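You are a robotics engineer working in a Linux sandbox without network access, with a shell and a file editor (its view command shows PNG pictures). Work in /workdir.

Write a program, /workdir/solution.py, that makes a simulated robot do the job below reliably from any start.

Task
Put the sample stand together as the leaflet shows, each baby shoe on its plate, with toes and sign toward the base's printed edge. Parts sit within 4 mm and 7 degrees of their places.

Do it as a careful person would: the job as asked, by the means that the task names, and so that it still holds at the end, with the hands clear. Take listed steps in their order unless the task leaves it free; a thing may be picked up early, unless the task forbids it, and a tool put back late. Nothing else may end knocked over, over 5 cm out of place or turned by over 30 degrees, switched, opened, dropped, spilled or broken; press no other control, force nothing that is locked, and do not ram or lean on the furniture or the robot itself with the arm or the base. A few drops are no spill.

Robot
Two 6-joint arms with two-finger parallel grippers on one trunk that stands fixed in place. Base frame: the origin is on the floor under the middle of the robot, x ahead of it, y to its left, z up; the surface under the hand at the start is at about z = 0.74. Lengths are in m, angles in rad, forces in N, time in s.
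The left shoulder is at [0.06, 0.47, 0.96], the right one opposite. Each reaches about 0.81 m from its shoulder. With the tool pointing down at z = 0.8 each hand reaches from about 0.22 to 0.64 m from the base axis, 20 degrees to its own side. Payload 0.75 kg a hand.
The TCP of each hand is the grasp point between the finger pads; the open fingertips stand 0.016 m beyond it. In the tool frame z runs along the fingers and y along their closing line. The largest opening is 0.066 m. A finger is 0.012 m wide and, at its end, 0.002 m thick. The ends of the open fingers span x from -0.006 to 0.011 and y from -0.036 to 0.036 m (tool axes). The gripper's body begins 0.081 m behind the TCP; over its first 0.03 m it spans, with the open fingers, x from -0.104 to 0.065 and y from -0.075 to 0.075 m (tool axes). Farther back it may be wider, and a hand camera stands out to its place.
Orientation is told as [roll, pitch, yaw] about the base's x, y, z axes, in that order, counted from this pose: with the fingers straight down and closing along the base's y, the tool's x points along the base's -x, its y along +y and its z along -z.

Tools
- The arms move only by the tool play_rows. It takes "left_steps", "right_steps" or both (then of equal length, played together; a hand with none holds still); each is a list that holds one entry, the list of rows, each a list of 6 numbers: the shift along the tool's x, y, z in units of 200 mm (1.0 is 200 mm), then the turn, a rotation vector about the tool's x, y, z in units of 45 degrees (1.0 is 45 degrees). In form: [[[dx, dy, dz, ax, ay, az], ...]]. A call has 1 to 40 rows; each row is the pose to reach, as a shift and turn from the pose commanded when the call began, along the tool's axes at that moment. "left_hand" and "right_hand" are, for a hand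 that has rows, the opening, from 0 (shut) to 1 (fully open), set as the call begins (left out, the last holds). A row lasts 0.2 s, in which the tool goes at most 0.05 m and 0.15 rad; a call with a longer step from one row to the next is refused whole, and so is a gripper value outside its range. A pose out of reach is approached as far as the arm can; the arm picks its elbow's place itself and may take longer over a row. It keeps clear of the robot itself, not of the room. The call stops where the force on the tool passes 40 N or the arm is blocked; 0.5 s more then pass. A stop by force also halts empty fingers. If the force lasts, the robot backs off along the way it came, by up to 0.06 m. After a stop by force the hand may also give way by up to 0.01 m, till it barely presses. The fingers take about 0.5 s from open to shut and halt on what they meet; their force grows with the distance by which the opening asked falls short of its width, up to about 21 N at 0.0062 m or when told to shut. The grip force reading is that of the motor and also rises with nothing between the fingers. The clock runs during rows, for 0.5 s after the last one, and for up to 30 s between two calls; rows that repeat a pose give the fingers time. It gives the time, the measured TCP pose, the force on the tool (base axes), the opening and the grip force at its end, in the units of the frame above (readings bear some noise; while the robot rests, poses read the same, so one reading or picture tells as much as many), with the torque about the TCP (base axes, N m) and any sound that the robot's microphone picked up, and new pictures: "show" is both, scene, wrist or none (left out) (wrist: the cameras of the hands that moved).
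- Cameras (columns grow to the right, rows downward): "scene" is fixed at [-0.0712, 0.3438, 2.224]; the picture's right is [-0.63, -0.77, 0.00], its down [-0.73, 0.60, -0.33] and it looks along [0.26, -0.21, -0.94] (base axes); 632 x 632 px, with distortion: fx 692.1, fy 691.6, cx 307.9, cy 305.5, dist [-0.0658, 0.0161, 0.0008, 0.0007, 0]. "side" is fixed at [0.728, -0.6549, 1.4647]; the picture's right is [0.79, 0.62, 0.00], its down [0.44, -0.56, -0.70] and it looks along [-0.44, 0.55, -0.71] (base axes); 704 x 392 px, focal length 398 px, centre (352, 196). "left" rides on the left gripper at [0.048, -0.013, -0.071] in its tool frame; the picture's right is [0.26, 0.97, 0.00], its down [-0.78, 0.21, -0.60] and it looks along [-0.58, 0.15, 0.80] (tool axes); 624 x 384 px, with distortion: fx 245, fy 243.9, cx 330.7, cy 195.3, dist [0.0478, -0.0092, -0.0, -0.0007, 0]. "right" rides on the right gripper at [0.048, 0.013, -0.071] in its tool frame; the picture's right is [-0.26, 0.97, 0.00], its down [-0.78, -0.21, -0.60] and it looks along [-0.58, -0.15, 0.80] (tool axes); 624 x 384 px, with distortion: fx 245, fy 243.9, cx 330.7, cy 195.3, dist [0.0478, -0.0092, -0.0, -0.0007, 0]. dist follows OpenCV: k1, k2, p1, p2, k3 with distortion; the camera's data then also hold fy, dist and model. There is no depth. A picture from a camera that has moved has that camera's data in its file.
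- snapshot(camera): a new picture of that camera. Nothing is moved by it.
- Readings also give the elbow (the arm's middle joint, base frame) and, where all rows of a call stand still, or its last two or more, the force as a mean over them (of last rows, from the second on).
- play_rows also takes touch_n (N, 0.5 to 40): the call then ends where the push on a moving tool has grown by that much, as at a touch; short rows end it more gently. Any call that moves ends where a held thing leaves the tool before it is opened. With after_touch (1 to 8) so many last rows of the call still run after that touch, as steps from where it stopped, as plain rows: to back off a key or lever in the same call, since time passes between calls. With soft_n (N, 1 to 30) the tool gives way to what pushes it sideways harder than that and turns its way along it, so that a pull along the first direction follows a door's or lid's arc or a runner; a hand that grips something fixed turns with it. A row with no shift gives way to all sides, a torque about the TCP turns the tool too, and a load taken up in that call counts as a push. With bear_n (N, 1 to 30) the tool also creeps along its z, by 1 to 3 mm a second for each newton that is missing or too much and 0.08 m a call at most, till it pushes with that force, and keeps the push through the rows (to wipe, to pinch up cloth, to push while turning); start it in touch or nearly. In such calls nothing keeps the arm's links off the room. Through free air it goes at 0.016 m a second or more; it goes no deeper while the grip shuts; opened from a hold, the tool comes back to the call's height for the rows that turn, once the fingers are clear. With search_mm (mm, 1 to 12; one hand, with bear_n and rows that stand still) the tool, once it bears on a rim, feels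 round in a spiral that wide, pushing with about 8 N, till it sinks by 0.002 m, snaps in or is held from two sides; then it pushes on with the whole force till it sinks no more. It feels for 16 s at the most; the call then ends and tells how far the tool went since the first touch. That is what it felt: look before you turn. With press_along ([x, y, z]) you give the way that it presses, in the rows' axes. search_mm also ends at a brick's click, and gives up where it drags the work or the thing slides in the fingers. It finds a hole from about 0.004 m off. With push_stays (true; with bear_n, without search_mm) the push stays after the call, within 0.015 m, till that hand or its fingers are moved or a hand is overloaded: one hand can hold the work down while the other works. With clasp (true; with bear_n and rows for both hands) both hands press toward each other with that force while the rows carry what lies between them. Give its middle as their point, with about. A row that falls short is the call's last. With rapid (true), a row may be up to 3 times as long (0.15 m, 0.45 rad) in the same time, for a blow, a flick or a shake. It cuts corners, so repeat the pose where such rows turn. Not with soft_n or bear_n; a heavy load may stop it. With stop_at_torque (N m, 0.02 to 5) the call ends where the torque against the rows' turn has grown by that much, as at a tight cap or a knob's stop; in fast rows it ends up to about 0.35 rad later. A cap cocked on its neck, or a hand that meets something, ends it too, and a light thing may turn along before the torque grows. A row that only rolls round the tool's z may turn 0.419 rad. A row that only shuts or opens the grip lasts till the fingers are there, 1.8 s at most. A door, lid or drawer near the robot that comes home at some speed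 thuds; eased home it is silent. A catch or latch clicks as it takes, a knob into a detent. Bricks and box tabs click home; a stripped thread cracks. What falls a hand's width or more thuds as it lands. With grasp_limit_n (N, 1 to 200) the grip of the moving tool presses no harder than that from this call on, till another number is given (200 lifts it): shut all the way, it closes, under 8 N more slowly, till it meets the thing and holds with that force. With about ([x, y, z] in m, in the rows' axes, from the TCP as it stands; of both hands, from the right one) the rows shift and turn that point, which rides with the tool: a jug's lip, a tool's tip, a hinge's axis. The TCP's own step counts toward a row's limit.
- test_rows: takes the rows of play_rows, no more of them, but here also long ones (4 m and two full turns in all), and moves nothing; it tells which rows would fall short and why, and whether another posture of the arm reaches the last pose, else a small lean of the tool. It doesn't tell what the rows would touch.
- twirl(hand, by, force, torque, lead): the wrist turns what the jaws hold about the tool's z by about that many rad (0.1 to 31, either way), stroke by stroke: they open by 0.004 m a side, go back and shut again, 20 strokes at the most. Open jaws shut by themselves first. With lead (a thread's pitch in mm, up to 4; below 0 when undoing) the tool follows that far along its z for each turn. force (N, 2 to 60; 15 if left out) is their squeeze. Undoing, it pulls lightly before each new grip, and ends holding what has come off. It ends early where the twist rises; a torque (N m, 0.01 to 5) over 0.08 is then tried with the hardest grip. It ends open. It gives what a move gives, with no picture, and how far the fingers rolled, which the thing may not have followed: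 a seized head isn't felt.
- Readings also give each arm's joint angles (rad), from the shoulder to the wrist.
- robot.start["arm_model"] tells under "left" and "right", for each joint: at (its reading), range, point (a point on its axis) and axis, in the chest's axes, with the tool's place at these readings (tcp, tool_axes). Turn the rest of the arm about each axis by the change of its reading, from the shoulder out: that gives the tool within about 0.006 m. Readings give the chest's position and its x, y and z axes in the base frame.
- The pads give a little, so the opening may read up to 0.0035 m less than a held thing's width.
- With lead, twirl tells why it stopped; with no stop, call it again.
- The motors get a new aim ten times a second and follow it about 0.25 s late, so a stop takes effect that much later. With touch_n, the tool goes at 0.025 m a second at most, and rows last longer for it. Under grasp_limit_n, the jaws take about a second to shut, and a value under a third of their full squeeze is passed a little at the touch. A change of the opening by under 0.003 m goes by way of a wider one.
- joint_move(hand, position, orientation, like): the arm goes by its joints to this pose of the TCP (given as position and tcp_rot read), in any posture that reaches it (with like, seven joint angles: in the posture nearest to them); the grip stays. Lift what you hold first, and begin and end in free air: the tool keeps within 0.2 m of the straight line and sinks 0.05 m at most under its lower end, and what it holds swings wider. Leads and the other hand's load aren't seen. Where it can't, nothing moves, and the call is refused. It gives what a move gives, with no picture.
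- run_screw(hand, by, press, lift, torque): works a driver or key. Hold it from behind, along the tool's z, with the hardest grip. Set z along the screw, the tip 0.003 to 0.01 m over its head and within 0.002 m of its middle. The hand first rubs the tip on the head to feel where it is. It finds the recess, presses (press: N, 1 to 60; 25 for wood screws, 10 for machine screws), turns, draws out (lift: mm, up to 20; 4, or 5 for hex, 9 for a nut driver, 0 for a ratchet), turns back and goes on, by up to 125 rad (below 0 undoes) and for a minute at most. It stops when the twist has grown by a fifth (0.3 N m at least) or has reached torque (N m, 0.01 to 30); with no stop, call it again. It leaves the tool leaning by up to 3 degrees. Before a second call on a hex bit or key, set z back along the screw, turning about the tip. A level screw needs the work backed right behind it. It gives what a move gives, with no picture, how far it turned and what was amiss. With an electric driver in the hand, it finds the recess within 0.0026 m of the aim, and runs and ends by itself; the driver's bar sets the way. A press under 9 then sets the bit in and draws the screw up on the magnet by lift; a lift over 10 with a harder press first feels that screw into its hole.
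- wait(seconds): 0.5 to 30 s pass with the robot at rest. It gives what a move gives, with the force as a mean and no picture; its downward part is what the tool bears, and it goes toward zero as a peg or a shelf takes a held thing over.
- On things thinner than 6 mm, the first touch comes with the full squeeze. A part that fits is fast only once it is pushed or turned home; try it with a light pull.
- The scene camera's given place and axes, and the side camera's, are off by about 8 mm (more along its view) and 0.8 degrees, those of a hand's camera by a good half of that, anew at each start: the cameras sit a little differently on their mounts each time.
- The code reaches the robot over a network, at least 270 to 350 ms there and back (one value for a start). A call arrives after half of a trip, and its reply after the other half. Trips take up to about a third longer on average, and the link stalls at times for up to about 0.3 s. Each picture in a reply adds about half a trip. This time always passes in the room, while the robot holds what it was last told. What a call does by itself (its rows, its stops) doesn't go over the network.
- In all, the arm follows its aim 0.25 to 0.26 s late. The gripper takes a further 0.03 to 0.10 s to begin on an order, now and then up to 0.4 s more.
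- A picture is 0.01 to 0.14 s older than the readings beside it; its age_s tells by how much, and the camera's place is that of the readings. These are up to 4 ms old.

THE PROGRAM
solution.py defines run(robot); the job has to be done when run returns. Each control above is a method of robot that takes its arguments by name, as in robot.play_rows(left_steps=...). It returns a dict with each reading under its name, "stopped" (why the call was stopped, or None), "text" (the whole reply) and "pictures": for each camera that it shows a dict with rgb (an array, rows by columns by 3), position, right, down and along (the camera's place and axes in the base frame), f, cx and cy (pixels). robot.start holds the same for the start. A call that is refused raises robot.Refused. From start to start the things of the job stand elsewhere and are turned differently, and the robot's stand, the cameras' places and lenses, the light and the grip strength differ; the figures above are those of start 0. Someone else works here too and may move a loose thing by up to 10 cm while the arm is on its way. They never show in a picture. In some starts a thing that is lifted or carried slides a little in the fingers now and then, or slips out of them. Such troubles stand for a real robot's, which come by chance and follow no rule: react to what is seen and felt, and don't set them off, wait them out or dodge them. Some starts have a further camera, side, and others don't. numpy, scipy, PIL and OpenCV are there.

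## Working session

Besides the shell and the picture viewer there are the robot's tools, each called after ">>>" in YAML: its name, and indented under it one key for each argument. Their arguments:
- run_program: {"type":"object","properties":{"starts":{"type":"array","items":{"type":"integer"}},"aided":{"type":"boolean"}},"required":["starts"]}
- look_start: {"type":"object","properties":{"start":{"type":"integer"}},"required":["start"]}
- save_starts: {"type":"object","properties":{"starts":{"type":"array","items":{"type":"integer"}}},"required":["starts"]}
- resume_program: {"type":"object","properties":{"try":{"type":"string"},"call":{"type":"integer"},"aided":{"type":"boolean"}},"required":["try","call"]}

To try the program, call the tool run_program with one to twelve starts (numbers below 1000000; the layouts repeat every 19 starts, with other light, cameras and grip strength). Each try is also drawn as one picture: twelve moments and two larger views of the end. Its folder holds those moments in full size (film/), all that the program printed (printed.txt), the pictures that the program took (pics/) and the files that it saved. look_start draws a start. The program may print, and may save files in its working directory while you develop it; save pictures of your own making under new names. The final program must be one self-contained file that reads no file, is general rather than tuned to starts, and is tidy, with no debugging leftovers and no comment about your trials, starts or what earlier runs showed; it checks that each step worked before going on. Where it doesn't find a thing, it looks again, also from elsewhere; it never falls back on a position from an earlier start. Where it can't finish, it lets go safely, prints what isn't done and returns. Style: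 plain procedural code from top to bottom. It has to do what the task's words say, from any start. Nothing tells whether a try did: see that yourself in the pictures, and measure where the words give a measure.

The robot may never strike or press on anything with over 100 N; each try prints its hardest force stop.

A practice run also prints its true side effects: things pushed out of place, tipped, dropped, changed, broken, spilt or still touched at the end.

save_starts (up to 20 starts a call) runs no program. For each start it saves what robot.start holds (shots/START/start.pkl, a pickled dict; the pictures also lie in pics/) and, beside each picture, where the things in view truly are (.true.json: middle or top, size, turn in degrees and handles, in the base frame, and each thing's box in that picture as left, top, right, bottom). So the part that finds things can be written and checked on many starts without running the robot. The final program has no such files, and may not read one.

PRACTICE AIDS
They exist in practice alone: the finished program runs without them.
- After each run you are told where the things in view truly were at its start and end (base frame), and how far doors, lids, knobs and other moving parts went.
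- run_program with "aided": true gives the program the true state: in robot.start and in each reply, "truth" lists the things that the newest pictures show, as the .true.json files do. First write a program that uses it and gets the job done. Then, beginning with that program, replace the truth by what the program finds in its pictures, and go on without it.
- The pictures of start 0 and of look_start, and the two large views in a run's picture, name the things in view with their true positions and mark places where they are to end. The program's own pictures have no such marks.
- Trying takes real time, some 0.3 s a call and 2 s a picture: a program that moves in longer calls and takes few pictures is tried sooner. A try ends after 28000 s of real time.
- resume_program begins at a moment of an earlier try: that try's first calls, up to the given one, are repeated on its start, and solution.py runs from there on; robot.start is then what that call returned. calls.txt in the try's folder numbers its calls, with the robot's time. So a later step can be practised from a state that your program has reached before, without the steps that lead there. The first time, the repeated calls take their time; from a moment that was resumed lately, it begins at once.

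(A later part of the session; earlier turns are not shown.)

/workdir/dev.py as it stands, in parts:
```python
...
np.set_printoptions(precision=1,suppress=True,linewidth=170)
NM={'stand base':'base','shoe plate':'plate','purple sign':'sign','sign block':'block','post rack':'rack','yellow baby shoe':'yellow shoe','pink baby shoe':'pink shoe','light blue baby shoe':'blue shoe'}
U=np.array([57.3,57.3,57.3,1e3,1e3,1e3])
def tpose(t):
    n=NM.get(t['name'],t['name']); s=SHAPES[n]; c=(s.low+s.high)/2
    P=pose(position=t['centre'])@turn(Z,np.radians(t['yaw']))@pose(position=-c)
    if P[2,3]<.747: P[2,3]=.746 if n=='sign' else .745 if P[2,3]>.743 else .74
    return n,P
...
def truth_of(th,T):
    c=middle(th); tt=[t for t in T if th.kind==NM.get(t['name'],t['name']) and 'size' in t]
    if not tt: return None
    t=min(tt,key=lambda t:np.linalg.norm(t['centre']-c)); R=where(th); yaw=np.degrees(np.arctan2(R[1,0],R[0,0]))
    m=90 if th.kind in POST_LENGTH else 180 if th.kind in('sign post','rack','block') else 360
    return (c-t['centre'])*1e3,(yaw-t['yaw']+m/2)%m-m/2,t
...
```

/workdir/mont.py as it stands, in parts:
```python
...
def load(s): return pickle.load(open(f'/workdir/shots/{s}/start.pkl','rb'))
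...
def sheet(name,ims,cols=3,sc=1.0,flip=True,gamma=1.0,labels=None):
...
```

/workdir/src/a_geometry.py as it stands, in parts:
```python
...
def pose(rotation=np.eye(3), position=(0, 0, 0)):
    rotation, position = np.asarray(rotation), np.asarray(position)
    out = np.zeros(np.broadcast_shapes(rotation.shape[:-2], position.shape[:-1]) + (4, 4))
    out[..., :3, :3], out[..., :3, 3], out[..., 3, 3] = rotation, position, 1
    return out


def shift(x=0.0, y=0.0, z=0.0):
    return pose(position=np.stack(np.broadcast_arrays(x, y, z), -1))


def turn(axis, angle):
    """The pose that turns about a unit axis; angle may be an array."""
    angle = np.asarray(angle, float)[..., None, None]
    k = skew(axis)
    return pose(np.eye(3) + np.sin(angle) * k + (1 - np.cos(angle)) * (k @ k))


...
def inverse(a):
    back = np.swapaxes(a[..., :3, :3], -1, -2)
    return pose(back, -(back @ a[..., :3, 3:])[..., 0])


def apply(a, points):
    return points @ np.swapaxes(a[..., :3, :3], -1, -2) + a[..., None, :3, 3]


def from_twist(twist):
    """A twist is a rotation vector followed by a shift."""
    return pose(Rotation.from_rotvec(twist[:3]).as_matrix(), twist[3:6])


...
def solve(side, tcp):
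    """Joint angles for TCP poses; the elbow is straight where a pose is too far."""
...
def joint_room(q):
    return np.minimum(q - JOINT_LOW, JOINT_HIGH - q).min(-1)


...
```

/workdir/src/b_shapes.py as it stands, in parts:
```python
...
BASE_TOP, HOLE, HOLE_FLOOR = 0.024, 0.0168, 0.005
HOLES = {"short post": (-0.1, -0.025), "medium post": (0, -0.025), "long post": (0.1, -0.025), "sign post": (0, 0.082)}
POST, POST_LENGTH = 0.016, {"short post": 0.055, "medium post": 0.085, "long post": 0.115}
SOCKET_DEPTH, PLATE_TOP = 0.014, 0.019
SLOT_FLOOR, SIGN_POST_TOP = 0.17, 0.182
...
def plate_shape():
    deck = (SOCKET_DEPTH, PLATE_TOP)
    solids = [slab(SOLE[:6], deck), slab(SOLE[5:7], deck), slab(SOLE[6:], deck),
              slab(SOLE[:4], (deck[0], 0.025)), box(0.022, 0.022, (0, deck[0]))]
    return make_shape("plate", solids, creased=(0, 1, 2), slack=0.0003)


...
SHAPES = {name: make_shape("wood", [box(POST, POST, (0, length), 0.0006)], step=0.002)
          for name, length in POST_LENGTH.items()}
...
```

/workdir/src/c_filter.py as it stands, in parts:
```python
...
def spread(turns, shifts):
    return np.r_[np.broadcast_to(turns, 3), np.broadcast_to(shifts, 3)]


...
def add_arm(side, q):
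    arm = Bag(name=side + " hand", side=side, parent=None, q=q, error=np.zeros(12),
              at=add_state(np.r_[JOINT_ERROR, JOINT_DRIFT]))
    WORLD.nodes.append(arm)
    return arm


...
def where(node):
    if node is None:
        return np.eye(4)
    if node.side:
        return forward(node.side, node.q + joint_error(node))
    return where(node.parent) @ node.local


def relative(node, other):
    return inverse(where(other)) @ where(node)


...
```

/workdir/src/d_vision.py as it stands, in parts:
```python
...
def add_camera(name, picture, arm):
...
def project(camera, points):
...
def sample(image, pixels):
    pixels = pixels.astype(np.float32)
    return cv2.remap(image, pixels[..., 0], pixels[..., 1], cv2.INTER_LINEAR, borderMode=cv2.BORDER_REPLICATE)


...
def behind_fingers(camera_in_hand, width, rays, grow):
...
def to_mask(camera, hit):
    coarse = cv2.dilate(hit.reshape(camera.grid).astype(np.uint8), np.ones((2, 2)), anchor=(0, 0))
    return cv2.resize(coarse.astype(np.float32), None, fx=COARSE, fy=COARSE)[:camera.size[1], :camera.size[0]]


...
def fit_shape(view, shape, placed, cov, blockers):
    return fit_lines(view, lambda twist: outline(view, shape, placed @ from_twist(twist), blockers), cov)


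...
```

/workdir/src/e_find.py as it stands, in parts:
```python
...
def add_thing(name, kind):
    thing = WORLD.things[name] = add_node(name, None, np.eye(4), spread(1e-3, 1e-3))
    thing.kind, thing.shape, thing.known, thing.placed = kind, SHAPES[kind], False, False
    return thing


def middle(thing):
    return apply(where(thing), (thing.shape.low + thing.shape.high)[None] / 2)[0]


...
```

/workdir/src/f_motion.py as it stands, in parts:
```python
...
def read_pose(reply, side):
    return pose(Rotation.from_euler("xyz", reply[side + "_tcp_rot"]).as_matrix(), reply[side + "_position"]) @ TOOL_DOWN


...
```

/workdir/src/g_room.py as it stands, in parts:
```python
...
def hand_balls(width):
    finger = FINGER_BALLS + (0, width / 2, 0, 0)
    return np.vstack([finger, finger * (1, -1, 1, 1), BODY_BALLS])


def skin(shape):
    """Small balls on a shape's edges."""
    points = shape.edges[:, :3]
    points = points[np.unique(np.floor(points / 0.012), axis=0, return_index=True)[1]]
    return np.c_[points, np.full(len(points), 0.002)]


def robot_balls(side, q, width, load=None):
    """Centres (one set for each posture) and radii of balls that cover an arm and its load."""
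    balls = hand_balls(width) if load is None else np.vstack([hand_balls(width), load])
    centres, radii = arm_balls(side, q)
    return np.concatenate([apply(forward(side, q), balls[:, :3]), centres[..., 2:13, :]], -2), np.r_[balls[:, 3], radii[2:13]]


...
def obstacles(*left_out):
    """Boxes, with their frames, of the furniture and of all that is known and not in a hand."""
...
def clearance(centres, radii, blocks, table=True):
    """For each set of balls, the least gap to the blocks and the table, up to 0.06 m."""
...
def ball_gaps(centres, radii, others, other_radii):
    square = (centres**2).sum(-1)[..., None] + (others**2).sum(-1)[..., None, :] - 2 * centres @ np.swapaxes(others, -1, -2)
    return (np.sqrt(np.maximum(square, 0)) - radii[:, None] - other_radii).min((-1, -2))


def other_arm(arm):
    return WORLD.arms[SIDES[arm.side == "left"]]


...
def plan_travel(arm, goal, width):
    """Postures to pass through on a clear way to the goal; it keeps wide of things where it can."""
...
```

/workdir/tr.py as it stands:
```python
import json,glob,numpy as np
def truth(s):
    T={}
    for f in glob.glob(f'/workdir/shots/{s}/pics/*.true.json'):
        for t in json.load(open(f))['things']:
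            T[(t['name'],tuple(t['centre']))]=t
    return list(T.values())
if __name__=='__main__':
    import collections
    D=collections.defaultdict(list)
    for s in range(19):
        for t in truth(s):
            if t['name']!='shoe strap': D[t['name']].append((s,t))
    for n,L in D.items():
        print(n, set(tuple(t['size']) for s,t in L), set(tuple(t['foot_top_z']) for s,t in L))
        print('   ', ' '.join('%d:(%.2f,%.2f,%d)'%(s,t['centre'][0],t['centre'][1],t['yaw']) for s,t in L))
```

View /workdir/v/a.png

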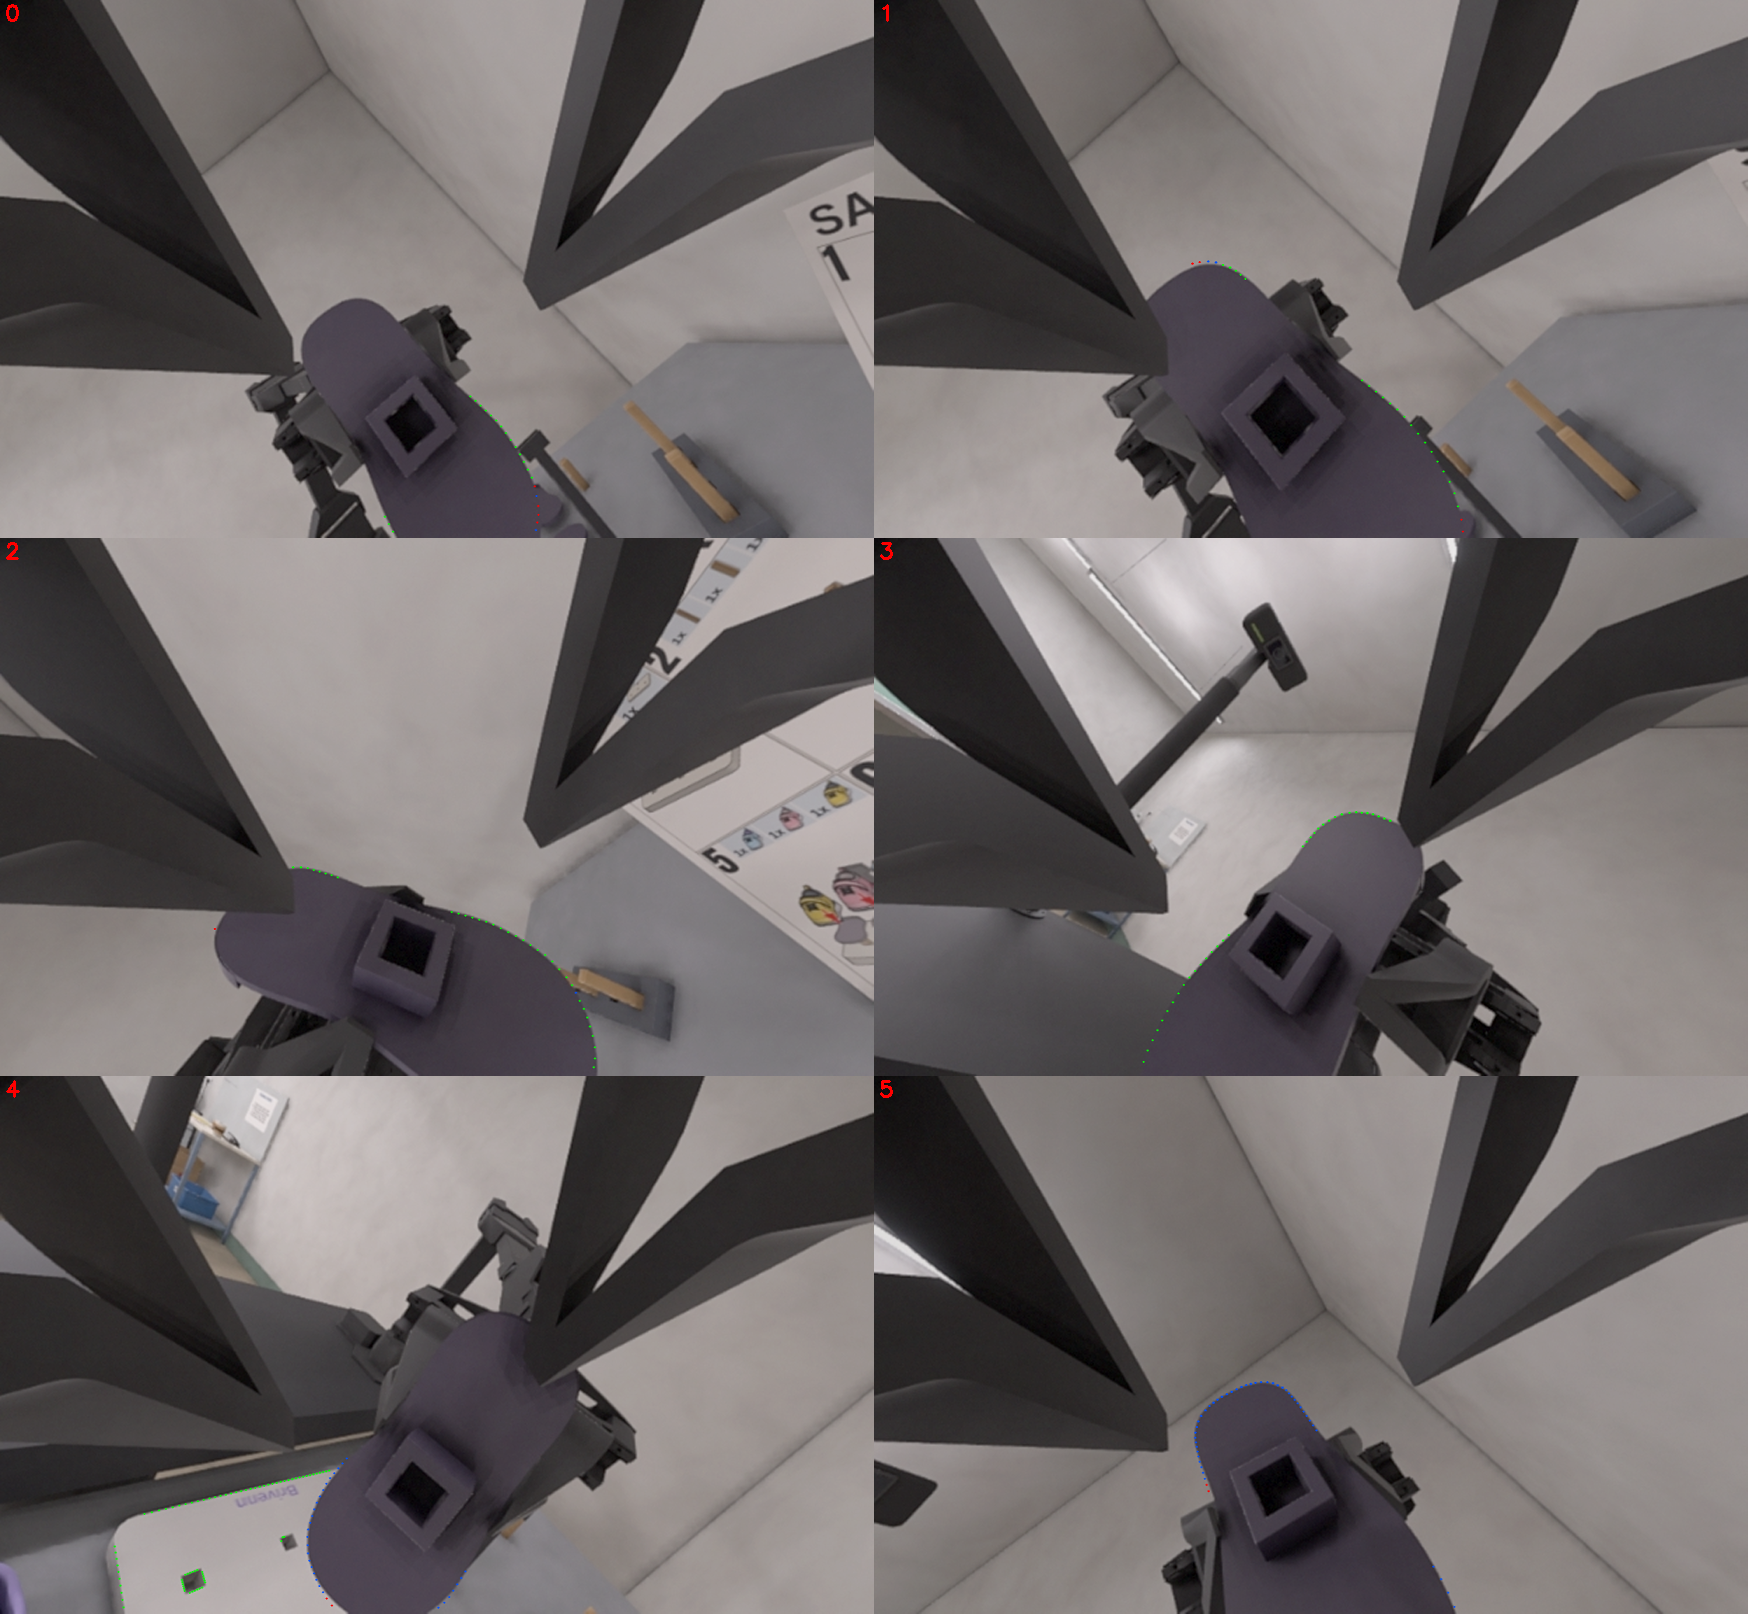

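```bash
cd /workdir; cat > t3.py <<'E'
import glob
from mont import *
for f in sorted(glob.glob('/workdir/src/[a-h]_*.py')): exec(compile(open(f).read(),f,'exec'))
exec(open('dev.py').read())
O=pickle.load(open('runs/015_start16/out.pkl','rb'))[1:]
ims=[]
for tag,c,rgb,P,seen,T in O[:6]:
    c=Bag(**c); v=Bag(camera=c,rgb=rgb,hidden=to_mask(c,behind_fingers(c.local,.066,c.rays,.0007)))
    f=fit_shape(v,SHAPES['plate'],P,np.diag(spread(.01,.002)**2),[]); P=P@from_twist(f.twist); print(f.support,f.twist*U,np.sqrt(np.diag(f.cov))*U)
    g=np.stack(np.meshgrid(np.arange(-200,201)*1e-4,np.arange(-200,201)*1e-4,[0.]),-1)[:,:,0]
    im=sample((255*(rgb/255.)**.5).astype(np.uint8),project(c,apply(P,g))); im=np.ascontiguousarray(im)
    cv2.rectangle(im,(116,116),(284,284),(0,255,0),1); cv2.rectangle(im,(60,60),(340,340),(255,255,0),1); ims.append(im)
sheet('a',ims,3,1,False)
E
python3 t3.py
```

```text
0.22113206643345984 [-0.1 -0.1  0.6  0.6  2.1  2.3] [0.5 0.6 0.2 0.2 0.5 1. ]
0.24377793205205345 [-0.1 -0.1  0.4  0.5  0.9  1.6] [0.5 0.6 0.2 0.2 0.5 0.8]
0.2380527028039124 [ 0.1 -0.1  0.2  0.4  0.1 -0.7] [0.5 0.5 0.3 0.3 0.5 0.7]
0.24932162586495485 [-0.2 -0.2 -0.2  0.7  0.1 -1.1] [0.4 0.5 0.3 0.4 0.6 0.9]
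0.2293877655708273 [-0.4 -0.2  0.1  0.   1.  -0.5] [0.4 0.6 0.2 0.2 0.4 0.8]
0.24085798921567578 [-0.1 -0.2 -0.4  1.7 -1.5 -0.3] [0.4 0.5 0.2 0.2 1.  1. ]
```

View /workdir/v/a.png

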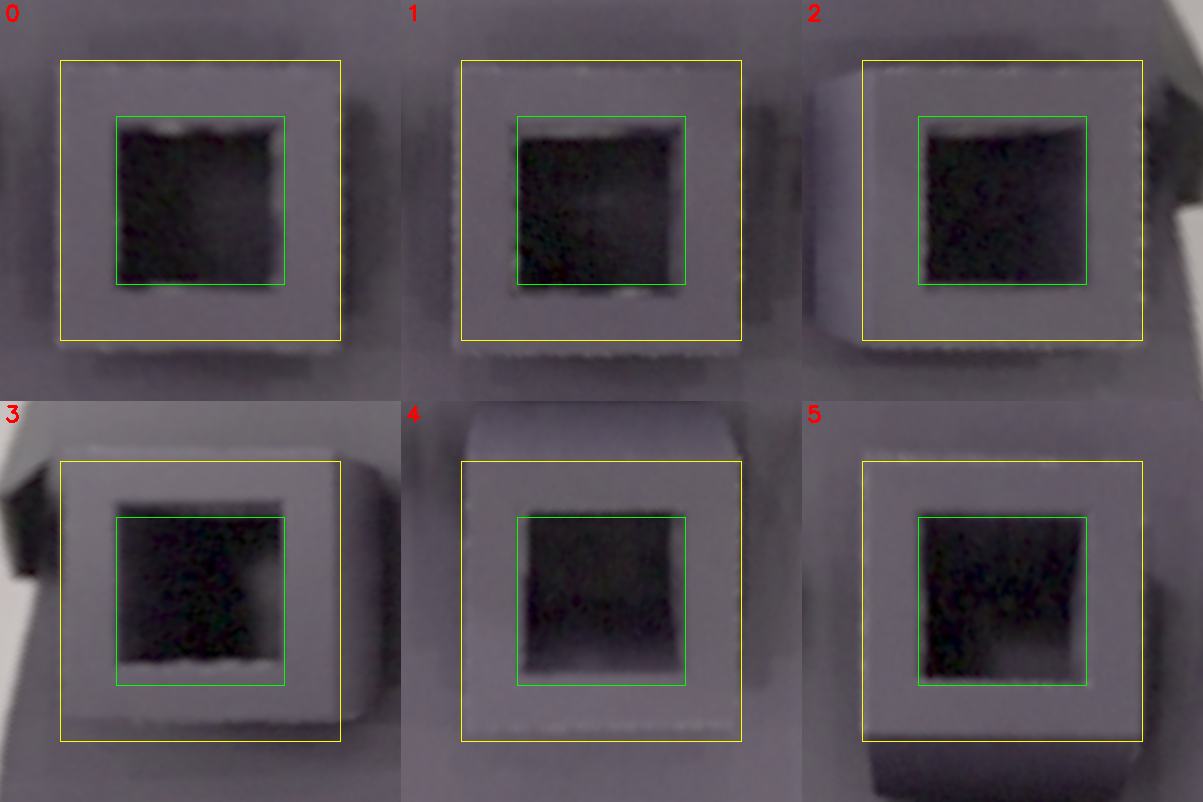

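```bash
cd /workdir; sed -i 's/box(0.022, 0.022, (0, deck\[0\]))/box(0.028, 0.028, (0, deck[0]))/' src/b_shapes.py
cat > src/i_plan.py <<'E'
# ---------------------------------------------------------------- planning grips and carries

PINCH = np.array([0.003, 0, 0.008])
PITCHES = np.radians([*range(-70, 71, 10), *range(90, 271, 20)])
LIFT = 0.04


def grip_spots(kind):
    """The opening to come with, and rows of point, heading, width, cost and the slants that a rough grip may have."""
    across, upright = np.pi / 2, [(a, 0) for a in (-22, 22, 45)]
    if kind in POST_LENGTH:
        return 0.042, [((0, 0, z), heading, POST, 0, upright)
                       for z in (0.016, POST_LENGTH[kind] - 0.016) for heading in (0, across)]
    if kind == "sign post":
        return 0.042, [((0, 0, z), heading, POST, cost, upright)
                       for z, cost in ((0.1, 0), (0.13, 0.1), (0.168, 0.4)) for heading in (0, across)][:-1]
    if kind == "plate":
        slants = [(a, b) for a in (-25, 0, 25) for b in (-10, 0, 10) if a or b]
        return OPENING, [((0, -0.012, 0.0165), across, 0.051, 0, []), ((0, -0.025, 0.0165), across, 0.05, 0.2, []),
                         ((0, -0.045, 0.0175), across, 0.05, 0.8, slants)]
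    if kind == "sign":
        return 0.03, [((x, 0, z), 0, 0.005, (x / 0.06) ** 2 + (z < 0.05) * 0.2, [])
                      for x in (-0.058, -0.04, -0.02, 0, 0.02, 0.04, 0.058) for z in (0.042, 0.054)]
    return OPENING, [((0, -0.026, 0.032), across, 0.044, 0, []), ((0, -0.04, 0.032), across, 0.043, 0.3, []),
                     ((0, 0.032, 0.017), across, 0.054, 1.0, [])]


def shape_gaps(shape, points):
    return np.min([(points @ p[:, :3].T + p[:, 3]).max(-1) for p in shape.planes], 0)


def hand_gaps(shape, hands, width):
    """For hand poses in a shape's frame: the gap from each of the hand's balls to the shape."""
    balls = hand_balls(width)
    return shape_gaps(shape, apply(hands, balls[:, :3])) - balls[:, 3]


def backed_off(hands, distance):
    return hands @ shift(z=-distance)


def stand_off(shape, hands, opening):
    """How far back along its fingers a hand is well clear of the shape."""
    distances = np.arange(0.04, 0.131, 0.015)
    clear = np.array([hand_gaps(shape, backed_off(hands, d), opening).min(-1) > 0.016 for d in distances])
    return np.where(clear.any(0), distances[clear.argmax(0)], np.inf)


def make_grips(kind):
    """Poses of the hand in a part's frame. Rough grips only serve to bring a far part nearer."""
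    shape, (opening, spots), rows = SHAPES[kind], grip_spots(kind), []
    for point, heading, width, cost, slants in spots:
        for swing, roll in np.radians([(0, 0)] + slants):
            rough = bool(swing or roll)
            pitches = PITCHES[np.abs(PITCHES - 0.9) < 0.4] if rough else PITCHES
            for flip in (0, np.pi):
                hands = shift(*point) @ turn(Z, heading + flip + swing) @ turn(X, roll) @ turn(Y, -pitches)
                hands = hands @ TOOL_DOWN @ shift(*-PINCH)
                shut = hand_gaps(shape, hands, width + 0.008 * rough)
                fits = (shut.min(-1) > -0.0025) & (shut[:, -len(BODY_BALLS):].min(-1) > 0.004)
                fits &= np.min([hand_gaps(shape, backed_off(hands, d), opening).min(-1) for d in (0, 0.02, 0.04)], 0) > 0.001
                backs = stand_off(shape, hands, opening)
                view = (np.minimum(pitches - 0.35, 0) / 0.6) ** 2 if "post" in kind else (np.minimum(pitches, 0) / 1.5) ** 2
                costs = cost + np.minimum(view, 3) + 0.3 * np.minimum(np.abs(pitches - 0.3), 1.5) ** 2
                if kind in POST_LENGTH and point[2] < POST_LENGTH[kind] / 2:
                    hands = shift(z=POST_LENGTH[kind]) @ turn(X, np.pi) @ shift(z=POST_LENGTH[kind] - 2 * point[2]) @ hands
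                rows += [(h, width, c + 2 * rough + 3 * abs(roll), rough, b)
                         for h, c, b, ok in zip(hands, costs, backs, fits) if ok and b < 1]
    hand, width, cost, rough, back = map(np.array, zip(*rows))
    return Bag(hand=hand, width=width, cost=cost, rough=rough, back=back, opening=opening)


def some_grips(grips, chosen):
    return Bag(**{key: value if key == "opening" else value[chosen] for key, value in vars(grips).items()})


def grip_costs(arm, places, grips, blocks, lift=LIFT, least=0.003):
    """For each place of a part and each grip: how awkward it is for the arm to come, hold and lift."""
    hands = places[:, None] @ grips.hand
    cost = np.full(hands.shape[:2], np.inf)
    near = joint_room(solve(arm.side, hands)) > 0.03
    hands, back = hands[near], np.broadcast_to(grips.back, near.shape)[near]
    q = solve(arm.side, np.array([hands, backed_off(hands, back / 2), backed_off(hands, back), shift(z=lift) @ hands]))
    room = np.where(np.abs(q - q[0]).max((0, 2)) < 1, joint_room(q).min(0), -1)
    gaps = np.full(len(room), -1.0)
    if blocks is None:
        gaps[room > 0] = 0.06
    elif (room > 0).any():
        gaps[room > 0] = clearance(*robot_balls(arm.side, q[:, room > 0], grips.opening), blocks).min(0)
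    cost[near] = np.where(gaps > least, 1.5 * np.maximum(1 - room / 0.3, 0) ** 2 + 2 * np.maximum(1 - gaps / 0.016, 0) ** 2, np.inf)
    return cost


def table_places(part, blocks):
    """Free poses for a part, upright, among the spots where things stood at first."""
    count = 1500
    hull = ConvexHull(WORLD.table_spots).equations
    spots = RANDOM.uniform(WORLD.table_spots.min(0), WORLD.table_spots.max(0), (count, 2))
    places = shift(*spots.T, TABLE) @ turn(Z, RANDOM.uniform(-np.pi, np.pi, count))
    balls = skin(part.shape)
    gaps = clearance(apply(places, balls[:, :3]), balls[:, 3], blocks, table=False)
    places = places[(gaps > 0.018) & ((spots @ hull[:, :2].T + hull[:, 2]).max(1) < 0.01)]
    return places[np.argsort(np.linalg.norm(places[:, :2, 3] - (0.3, 0.1), axis=1) + RANDOM.uniform(0, 0.3, len(places)))[:160]]


def air_places(count=500):
    spots = RANDOM.uniform((0.3, -0.12, 0.93), (0.48, 0.12, 1.08), (count, 3))
    tilts = Rotation.from_rotvec(RANDOM.normal(0, 1, (count, 3)) * RANDOM.choice([0.25, 1.2], (count, 1))).as_matrix()
    return pose(tilts, spots) @ turn(Z, RANDOM.uniform(-np.pi, np.pi, count))


def sharing_gaps(grips):
    """For each two grips: the gap between two hands that take them."""
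    fingers = [(3, s * (grips.opening * 500 + y), z, r) for s in (-1, 1) for y, z, r in ((2, 10, 7), (6, -4, 11), (12, -25, 17), (18, -60, 27))]
    balls = np.vstack([np.array(fingers) / 1000, BODY_BALLS])
    centres = apply(grips.hand, balls[:, :3])
    return np.array([ball_gaps(c, balls[:, 3], centres, balls[:, 3]) for c in centres])


def next_step(part, goals, lift):
    """The first step of the cheapest way to bring a part to one of these poses; None if there is no way.

    ("pick", arm, grip), or with the part in hand ("seat", arm, index of the goal),
    ("put", arm, place) or ("pass", arm, place, the other hand's grip).
    """
    grips, blocks, arms = WORLD.grips[part.kind], obstacles(part), list(WORLD.arms.values())
    holder = part.parent if any(part.parent is arm for arm in arms) else None
    if holder:
        grips = some_grips(grips, np.r_[part.grip.index, np.arange(len(grips.cost))])
        grips.hand[0] = inverse(part.local)
    seat = np.array([grip_costs(arm, goals, grips, blocks, lift) for arm in arms]) + np.where(grips.rough, np.inf, grips.cost)
    if holder:
        start = np.full((2, len(grips.cost)), np.inf)
        start[SIDES.index(holder.side), 0] = 0
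    else:
        start = np.array([grip_costs(arm, where(part)[None], grips, blocks)[0] for arm in arms]) + grips.cost + part.shunned
    options = [seat.min(1)]
    if (start + options[0]).min() > (5 if holder else 3):
        places = table_places(part, blocks) if part.kind != "sign" else np.zeros((0, 4, 4))
        aloft = air_places()
        put = np.array([grip_costs(arm, places, grips, blocks) for arm in arms]) + grips.cost / 2
        air = np.array([grip_costs(arm, aloft, grips, None, 0) for arm in arms])
        both = np.min([a[:, None] + b for a, b in zip(*air) if min(a) + min(b) < 9], 0, initial=np.inf)
        gaps = sharing_gaps(grips)
        shared = np.where(gaps > 0.008, 4 + 3 * np.maximum(1 - gaps / 0.025, 0) + grips.cost / 2, np.inf) + np.array([both, both.T])
        for _ in range(3):
            rest = np.min(options, 0)
            by_table = put + (put + rest[:, None]).min((0, 2), initial=np.inf)[:, None] + (3 if part.kind == "sign post" else 2)
            by_hand = shared + rest[::-1, None]
            options = [options[0], by_table.min(1, initial=np.inf), by_hand.min(2)]
    total = start + np.array(options)
    way, side, index = np.unravel_index(total.argmin(), total.shape)
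    part.plan_cost = total.min(), way
    if total.min() == np.inf:
        return None
    if not holder:
        return "pick", arms[side], Bag(**vars(some_grips(grips, index)), index=index)
    if way == 0:
        return "seat", holder, seat[side, :, 0].argmin()
    if way == 1:
        return "put", holder, places[by_table[side, :, 0].argmin()]
    taken = by_hand[side, 0].argmin()
    costs = air[side, :, 0] + air[1 - side, :, taken] - aloft[:, 2, 2] / 2 + 5 * aloft[:, 2, 3]
    pair = some_grips(grips, [0]), some_grips(grips, [taken])
    costs += grip_costs(holder, aloft, pair[0], blocks, 0, 0.03)[:, 0] + grip_costs(other_arm(holder), aloft, pair[1], blocks, 0, 0.03)[:, 0]
    balls = skin(part.shape)
    costs[clearance(apply(aloft, balls[:, :3]), balls[:, 3], blocks) < 0.035] = np.inf
    if costs.min() == np.inf:
        return None
    return "pass", holder, aloft[costs.argmin()], Bag(**vars(some_grips(grips, taken)), index=taken - 1)


def seat_of(name):
    """The thing that a part rests on when the stand is done, and the part's pose in it."""
    base, to_print = WORLD.things["base"], turn(Z, np.pi)
    if name in HOLES:
        return base, shift(*HOLES[name], HOLE_FLOOR)
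    if name in PLATE_POSTS:
        post = PLATE_POSTS[name]
        return base, shift(*HOLES[post], HOLE_FLOOR + POST_LENGTH[post] - SOCKET_DEPTH) @ to_print
    if name == "sign":
        post = WORLD.things["sign post"]
        return post, shift(z=SLOT_FLOOR) @ (np.eye(4) if relative(post, base)[0, 0] > 0 else to_print)
    return WORLD.things[SHOE_PLATES[name]], shift(y=0.001, z=PLATE_TOP)


PLATE_POSTS = {"low plate": "short post", "middle plate": "medium post", "high plate": "long post"}
SHOE_PLATES = {"yellow shoe": "low plate", "pink shoe": "middle plate", "blue shoe": "high plate"}
ORDER = [*POST_LENGTH, "sign post", *PLATE_POSTS, *SHOE_PLATES, "sign"]


def symmetries(kind):
    if kind in POST_LENGTH:
        spins = turn(Z, np.arange(4) * np.pi / 2)
        return np.vstack([spins, spins @ shift(z=POST_LENGTH[kind]) @ turn(X, np.pi)])
    return turn(Z, np.arange(2 if kind == "sign post" else 1) * np.pi)
E
cat > t4.py <<'E'
# offline planner test on true layouts
import glob,sys
for f in sorted(glob.glob('/workdir/src/[a-i]_*.py')): exec(compile(open(f).read(),f,'exec'))
exec(open('dev.py').read())
from tr import truth
from mont import load
t0=time.time(); GR={k:make_grips(k) for k in [*POST_LENGTH,'sign post','plate',*SHOE_PLATES,'sign']}; print({k:len(g.cost) for k,g in GR.items()},time.time()-t0)
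def setup(s):
    st=load(s); WORLD.cov=np.zeros((0,0)); WORLD.nodes=[]; WORLD.arms={}; WORLD.cameras={}; WORLD.things={}; WORLD.unknown=[]; WORLD.grips=GR
    for side in SIDES:
        a=WORLD.arms[side]=add_arm(side,solve(side,read_pose(st,side))); a.camera=add_camera(side,st['pictures'][side],a); a.width=.066; a.q=PARKED[side].copy()
    pl=list(PLATE_POSTS)
    for t in sorted([t for t in truth(s) if 'size' in t],key=lambda t:t['centre'][1]):
        n,P=tpose(t); th=add_thing(pl.pop(0) if n=='plate' else n,n); th.local=P; th.known=True; th.shunned=0
    T=WORLD.things
    if 'rack' not in T: th=add_thing('rack','rack'); th.known=True; m,l=where(T['medium post']),where(T['long post']); th.local=m.copy(); th.local[:3,3]=m[:3,3]+(l[:3,3]-m[:3,3])*.75; th.local[2,3]=.74
    if 'leaflet' not in T: th=add_thing('leaflet','leaflet'); th.known=True; p=middle(T['sign']); th.local=shift(p[0]+.18,p[1],.74)@turn(Z,-np.pi/2)
    WORLD.table_spots=np.array([middle(t)[:2] for t in T.values()])
def desc(g):
    H=g.hand; p=apply(H,PINCH[None])[0]; return f"({p[0]*1e3:.0f},{p[1]*1e3:.0f},{p[2]*1e3:.0f})p{np.degrees(np.arctan2(-H[2,0],-H[2,2])):.0f}"+'R'*int(g.rough)
if __name__=='__main__':
  for s in map(int,sys.argv[1:]):
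    setup(s); o=f'{s}: '; t0=time.time()
    for name in ORDER:
        part=WORLD.things[name]; host,seat=seat_of(name); goals=where(host)@seat@symmetries(part.kind); w=''
        for k in range(8):
            st=next_step(part,goals,.05)
            if k==0: c=part.plan_cost[0]
            if st is None: w+=' NONE'; break
            arm=st[1]
            if st[0]=='pass': part.local=st[2]; arm.q=PARKED[arm.side].copy(); arm=other_arm(arm); st=('pick',arm,st[3]); w+=' pass'
            if st[0]=='pick':
                H=(where(part) if part.parent is None else part.local)@st[2].hand; q=solve(arm.side,backed_off(H,st[2].back))
                if 'pass' not in w and plan_travel(arm,q,st[2].opening) is None: w+=' NOWAY'
                part.parent,part.local,part.grip=arm,inverse(st[2].hand),st[2]; arm.q=solve(arm.side,shift(z=LIFT)@H); arm.width=st[2].width; w+=' '+arm.side[0]+desc(st[2])
            else:
                P=goals[st[2]] if st[0]=='seat' else st[2]
                if plan_travel(arm,solve(arm.side,shift(z=.05)@P@part.grip.hand),arm.width) is None: w+=' NOWAY2'
                part.parent,part.local=None,P; arm.q=PARKED[arm.side].copy()
                if st[0]=='seat': break
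                w+=' put'
        if st is None: part.parent,part.local=None,goals[0]; arm.q=PARKED[arm.side].copy()
        if c>3.5 or 'NO' in w or len(sys.argv)<4: o+=f'{name} {c:.1f}{w}; '
    print(o,f'{time.time()-t0:.0f}s',flush=True)
E
python3 t4.py 0 16
```

```text
{'short post': 320, 'medium post': 320, 'long post': 248, 'sign post': 274, 'plate': 173, 'yellow shoe': 112, 'pink shoe': 112, 'blue shoe': 112, 'sign': 442} 0.9282257556915283
0: short post 0.2 l(0,0,39)p20; medium post 5.2 l(0,0,69)p40R put l(0,0,69)p20; long post 0.0 l(0,0,99)p20; sign post 0.1 l(0,0,100)p40; low plate 0.8 l(0,-12,16)p-10; middle plate 3.5 l(0,-12,16)p-10 put l(0,-12,16)p20; high plate 0.5 l(0,-12,16)p10; yellow shoe 7.3 r(0,-26,32)p20 put r(0,32,17)p50 pass l(0,-26,32)p-20; pink shoe 6.2 r(0,-26,32)p-20 pass l(0,32,17)p50; blue shoe 2.0 r(0,-26,32)p20 put l(0,-26,32)p30; sign 2.5 r(58,0,54)p60;  43s
16: short post 0.2 l(0,0,39)p20; medium post 0.1 l(0,0,69)p20; long post 0.0 l(0,0,99)p20; sign post 0.1 l(0,0,100)p40; low plate 0.7 l(0,-12,16)p-10; middle plate 0.6 l(0,-12,16)p0; high plate 0.4 l(0,-12,16)p0; yellow shoe 7.6 r(0,32,17)p-10 pass l(0,-26,32)p50 put l(0,-26,32)p20; pink shoe 2.1 r(0,-26,32)p-30; blue shoe 0.0 r(0,-26,32)p20; sign 0.4 r(20,0,54)p40;  14s
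```

```bash
cd /workdir; python3 - <<'E'
s=open('src/i_plan.py').read()
s=s.replace('''        return 0.042, [((0, 0, z), heading, POST, 0, upright)
                       for z in (0.016, POST_LENGTH[kind] - 0.016) for heading in (0, across)]
''','''        return 0.036, [((0, 0, POST_LENGTH[kind] - 0.016), heading, POST, 0, upright) for heading in (0, across)]
''')
s=s.replace("return 0.042, [((0, 0, z), heading, POST, cost","return 0.036, [((0, 0, z), heading, POST, cost")
s=s.replace('''                if kind in POST_LENGTH and point[2] < POST_LENGTH[kind] / 2:
                    hands = shift(z=POST_LENGTH[kind]) @ turn(X, np.pi) @ shift(z=POST_LENGTH[kind] - 2 * point[2]) @ hands
''','')
s=s.replace('''    hand, width, cost, rough, back = map''','''    if kind in POST_LENGTH:
        rows += [(symmetries(kind)[-1] @ row[0], *row[1:]) for row in rows]
    hand, width, cost, rough, back = map''')
s=s.replace('''def next_step(part, goals, lift):''','''def seat_costs(grips, goals, blocks):
    costs = np.array([grip_costs(arm, goals, grips, blocks, HOVER) for arm in WORLD.arms.values()])
    return costs + np.where(grips.rough, np.inf, grips.cost)


def start_costs(part, grips, blocks):
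    return np.array([grip_costs(arm, where(part)[None], grips, blocks)[0] for arm in WORLD.arms.values()]) + grips.cost


def direct_cost(part, goals):
    """How awkward it is to bring a part to one of these poses in one carry."""
    grips, blocks = WORLD.grips[part.kind], obstacles(part)
    start = start_costs(part, grips, blocks)
    return min((start + seat_costs(grips, goals, blocks).min(1)).min(), start.min() + 5)


def next_step(part, goals):''')
s=s.replace('''    seat = np.array([grip_costs(arm, goals, grips, blocks, lift) for arm in arms]) + np.where(grips.rough, np.inf, grips.cost)
''','''    seat = seat_costs(grips, goals, blocks)
''')
s=s.replace('''np.array([grip_costs(arm, where(part)[None], grips, blocks)[0] for arm in arms]) + grips.cost + part.shunned''','''start_costs(part, grips, blocks) + part.shunned''')
s=s.replace("LIFT = 0.04","LIFT, HOVER = 0.04, 0.05")
s=s.replace('''ORDER = [*POST_LENGTH, "sign post", *PLATE_POSTS, *SHOE_PLATES, "sign"]''','''STEPS = [list(POST_LENGTH), ["sign post"], *[[name] for name in PLATE_POSTS], list(SHOE_PLATES), ["sign"]]''')
s+='''

def goals_of(name):
    host, seat = seat_of(name)
    return where(host) @ seat @ symmetries(WORLD.things[name].kind)


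def easiest(names):
    """Of the parts that a step leaves free in their order, the one to do next. Plates are all alike."""
    things = WORLD.things
    if names[0] in PLATE_POSTS:
        spare = [name for name in PLATE_POSTS if not things[name].placed]
        best = min(spare, key=lambda name: direct_cost(things[name], goals_of(names[0])))
        things[best], things[names[0]] = things[names[0]], things[best]
        things[best].name, things[names[0]].name = best, names[0]
    return min(names, key=lambda name: len(names) > 1 and direct_cost(things[name], goals_of(name)) + 0.7 * names.index(name))
'''
open('src/i_plan.py','w').write(s)
s=open('t4.py').read()
s=s.replace('''    for name in ORDER:
        part=WORLD.things[name]; host,seat=seat_of(name); goals=where(host)@seat@symmetries(part.kind); w=\'\'''','''    for step in STEPS:
      for _ in step:
        name=easiest([n for n in step if not WORLD.things[n].placed]); part=WORLD.things[name]; part.placed=True; goals=goals_of(name); w=\'\'''').replace('goals,.05)','goals)')
open('t4.py','w').write(s)
E
export OMP_NUM_THREADS=1 OPENBLAS_NUM_THREADS=1; (python3 t4.py 0 1 2 3 4 5 6 7 8 > v/p1.txt &  python3 t4.py 9 10 11 12 13 14 15 16 17 18 > v/p2.txt; wait); cat v/p1.txt v/p2.txt
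```

```text
{'short post': 320, 'medium post': 320, 'long post': 288, 'sign post': 274, 'plate': 173, 'yellow shoe': 112, 'pink shoe': 112, 'blue shoe': 112, 'sign': 442} 0.9108643531799316
0: yellow shoe 7.5 r(0,-26,32)p30 put r(0,32,17)p50 pass l(0,-26,32)p-20; pink shoe 6.2 r(0,-26,32)p-20 pass l(0,32,17)p50;  29s
1: sign 4.8 r(20,0,54)p30 pass l(-20,0,54)p60;  19s
2: yellow shoe inf NONE;  15s
3: sign 4.7 r(20,0,54)p50 pass l(-20,0,54)p40;  22s
4: long post 5.5 l(0,0,99)p70R put l(0,0,99)p20; sign inf NONE;  28s
5: yellow shoe 7.9 r(0,-26,32)p20 put r(0,-40,32)p30 pass l(0,32,17)p50 put l(0,-26,32)p20; pink shoe 6.1 r(0,-26,32)p50 pass l(0,32,17)p-10; blue shoe inf NONE;  24s
6: middle plate 3.8 l(0,-12,16)p-20 put l(0,-12,16)p0; high plate 4.2 l(0,-12,16)p-40 put l(0,-12,16)p30; sign 4.6 r(20,0,42)p50 pass l(-20,0,54)p40;  35s
7: low plate 8.5 l(0,-12,16)p-20 pass r(0,-45,18)p60; sign 7.0 r(-20,0,54)p20 pass l(58,0,54)p70;  28s
8: short post inf NONE; high plate 4.1 l(0,-12,16)p0 put l(0,-12,16)p40; sign inf NONE;  22s
{'short post': 320, 'medium post': 320, 'long post': 288, 'sign post': 274, 'plate': 173, 'yellow shoe': 112, 'pink shoe': 112, 'blue shoe': 112, 'sign': 442} 0.6802215576171875
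9: high plate inf NONE; sign 4.8 r(20,0,54)p40 pass l(-20,0,54)p50;  20s
10: yellow shoe 4.3 r(0,-26,32)p10 put l(0,-26,32)p-20;  23s
11: high plate inf NONE;  23s
12: sign 5.3 r(40,0,54)p50 pass l(-20,0,54)p40;  29s
13: sign 4.8 r(20,0,54)p30 pass l(-20,0,54)p60;  24s
14: sign 5.1 r(20,0,54)p30 pass l(-20,0,54)p60;  18s
15: high plate 9.1 l(0,-45,18)p30R put l(0,-12,16)p0;  21s
16: yellow shoe 7.3 r(0,-26,32)p20 put r(0,32,17)p50 pass l(0,-26,32)p-20;  16s
17: sign inf NONE;  20s
18: short post 6.4 l(0,0,39)p50R put l(0,0,39)p20; sign post 7.6 l(0,0,168)p70R put l(0,0,100)p40; sign 7.0 r(58,0,54)p60 pass l(-40,0,54)p20;  37s
```

```bash
cd /workdir; cat > t5.py <<'E'
from t4 import *
import collections
def lean(H): return int(round(np.degrees(np.arctan2(-H[1,2],-H[2,2]))))
def table(g,c=None):
    D=collections.defaultdict(list)
    for k in range(len(g.cost)):
        H=g.hand[k]; p=apply(H,PINCH[None])[0]
        if g.rough[k] or (c is not None and c[k]==np.inf): continue
        D[tuple((p*1e3).round().astype(int).tolist()),tuple(H[:3,1].round().astype(int).tolist())].append(f"{np.degrees(np.arctan2(-H[2,0],-H[2,2])):.0f}"+('' if c is None else f':{c[k]:.1f}'))
    for k,v in D.items(): print('  ',k,' '.join(v))
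def upto(s,name):
    setup(s)
    for st in STEPS:
        for n in st:
            if n==name: return WORLD.things[n]
            WORLD.things[n].local=goals_of(n)[0]
if __name__=='__main__':
    table(GR['yellow shoe'])
    for s in (0,2):
        p=upto(s,'yellow shoe'); g=GR[p.kind]; c=seat_costs(g,goals_of(p.name),obstacles(p)).min(1); print(s,len(table_places(p,obstacles(p)))); table(g,c[0]); table(g,c[1])
E
python3 t5.py
```

```text
{'short post': 320, 'medium post': 320, 'long post': 288, 'sign post': 274, 'plate': 173, 'yellow shoe': 112, 'pink shoe': 112, 'blue shoe': 112, 'sign': 442} 0.8311712741851807
   ((0, -26, 32), (-1, 0, 0)) -70 -60 -50 -40 -30 -20 -10 0 10 20 30 40 50 60 70 90 110 130 150 170 -170 -150
   ((0, -26, 32), (1, 0, 0)) -70 -60 -50 -40 -30 -20 -10 0 10 20 30 40 50 150 170 -170 -150 -130 -110 -90
   ((0, -40, 32), (-1, 0, 0)) -50 -40 -30 -20 -10 0 10 20 30 40 50 60 70 90 110 130 150 170 -170
   ((0, -40, 32), (1, 0, 0)) -70 -60 -50 -40 -30 -20 -10 0 10 20 30 40 150 170 -170 -150 -130 -110 -90
   ((0, 32, 17), (-1, 0, 0)) -70 -60 -50 -40 -30 -20 -10 0 10 150 170 -170 -150 -130 -110 -90
   ((0, 32, 17), (1, 0, 0)) -10 0 10 20 30 40 50 60 70 90 110 130 150 170 -170 -150
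0 148
   ((0, -26, 32), (-1, 0, 0)) -40:1.6 -30:0.8 -20:0.2 -10:0.3 0:0.6 10:0.9 20:1.0
   ((0, -26, 32), (1, 0, 0)) -20:0.2 -10:0.1 0:0.0 10:0.0 20:0.0 30:0.4 40:1.1
   ((0, -40, 32), (-1, 0, 0)) -40:2.0 -30:1.0 -20:0.5 -10:0.7 0:1.0 10:1.2 20:1.6
   ((0, -40, 32), (1, 0, 0)) -20:1.2 -10:0.4 0:0.3 10:0.3 20:0.3 30:0.6 40:1.5
   ((0, 32, 17), (-1, 0, 0)) -40:2.5 -30:2.6 -20:1.6 -10:1.4 0:1.6 10:2.0
   ((0, 32, 17), (1, 0, 0)) -10:1.4 0:1.3 10:1.3 20:1.4 30:2.3 40:2.2
2 160
   ((0, -26, 32), (-1, 0, 0)) -20:1.2
   ((0, -26, 32), (1, 0, 0)) -20:0.2 -10:0.1 0:0.0 10:0.0 20:0.5
   ((0, -40, 32), (-1, 0, 0)) -20:1.6
   ((0, -40, 32), (1, 0, 0)) -20:1.2 -10:0.4 0:0.3 10:0.3 20:0.7
   ((0, 32, 17), (-1, 0, 0)) -10:2.7
   ((0, 32, 17), (1, 0, 0)) -10:1.4 0:1.3 10:1.4 20:2.6
```

```bash
cd /workdir; cat > t6.py <<'E'
from t5 import *
import sys
def draw(name,extra=()):
    im=np.full((1500,800,3),255,np.uint8); px=lambda p:(np.c_[(p[:,0]-.15)*1000,(1-p[:,1])*1000]).astype(np.int32)
    for b,F in obstacles():
        for bb in b: cv2.polylines(im,[cv2.convexHull(px(apply(F,box(*bb.T))))],True,(0,0,0))
    for P,c in extra: cv2.arrowedLine(im,*[tuple(x) for x in px(apply(P,np.array([[0,0,0],[0,.02,0]]))).tolist()],c,2)
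    cv2.imwrite('v/a.png',np.rot90(im))
if __name__=='__main__':
    p=upto(0,'yellow shoe'); b=WORLD.things['blue shoe']; b.local=goals_of(b.name)[0]
    g=GR[p.kind]; B=obstacles(p); P=table_places(p,B); put=np.array([grip_costs(a,P,g,B) for a in WORLD.arms.values()]).min(2)
    draw('a',[(x,(255*int(l<9),0,255*int(r<9))) for x,l,r in zip(P,*put)]); print(put.sum(0).min())
E
python3 t6.py
```

```text
{'short post': 320, 'medium post': 320, 'long post': 288, 'sign post': 274, 'plate': 173, 'yellow shoe': 112, 'pink shoe': 112, 'blue shoe': 112, 'sign': 442} 0.8083689212799072
0.018027644074334166
```

```bash
cd /workdir; python3 -c "
from mont import *
import pickle
st,log=pickle.load(open('runs/012_start9/log.pkl','rb'))
P=[p['rgb'] for n,k,r in log for p in (r.get('pictures') or {}).values()]
print(len(P))
sheet('a',[load(s)['pictures']['scene']['rgb'][60:560,60:560] for s in (2,4,8,17)]+[P[k] for k in (9,10,11,12)],4,.8,False)"
```

```text
40
```

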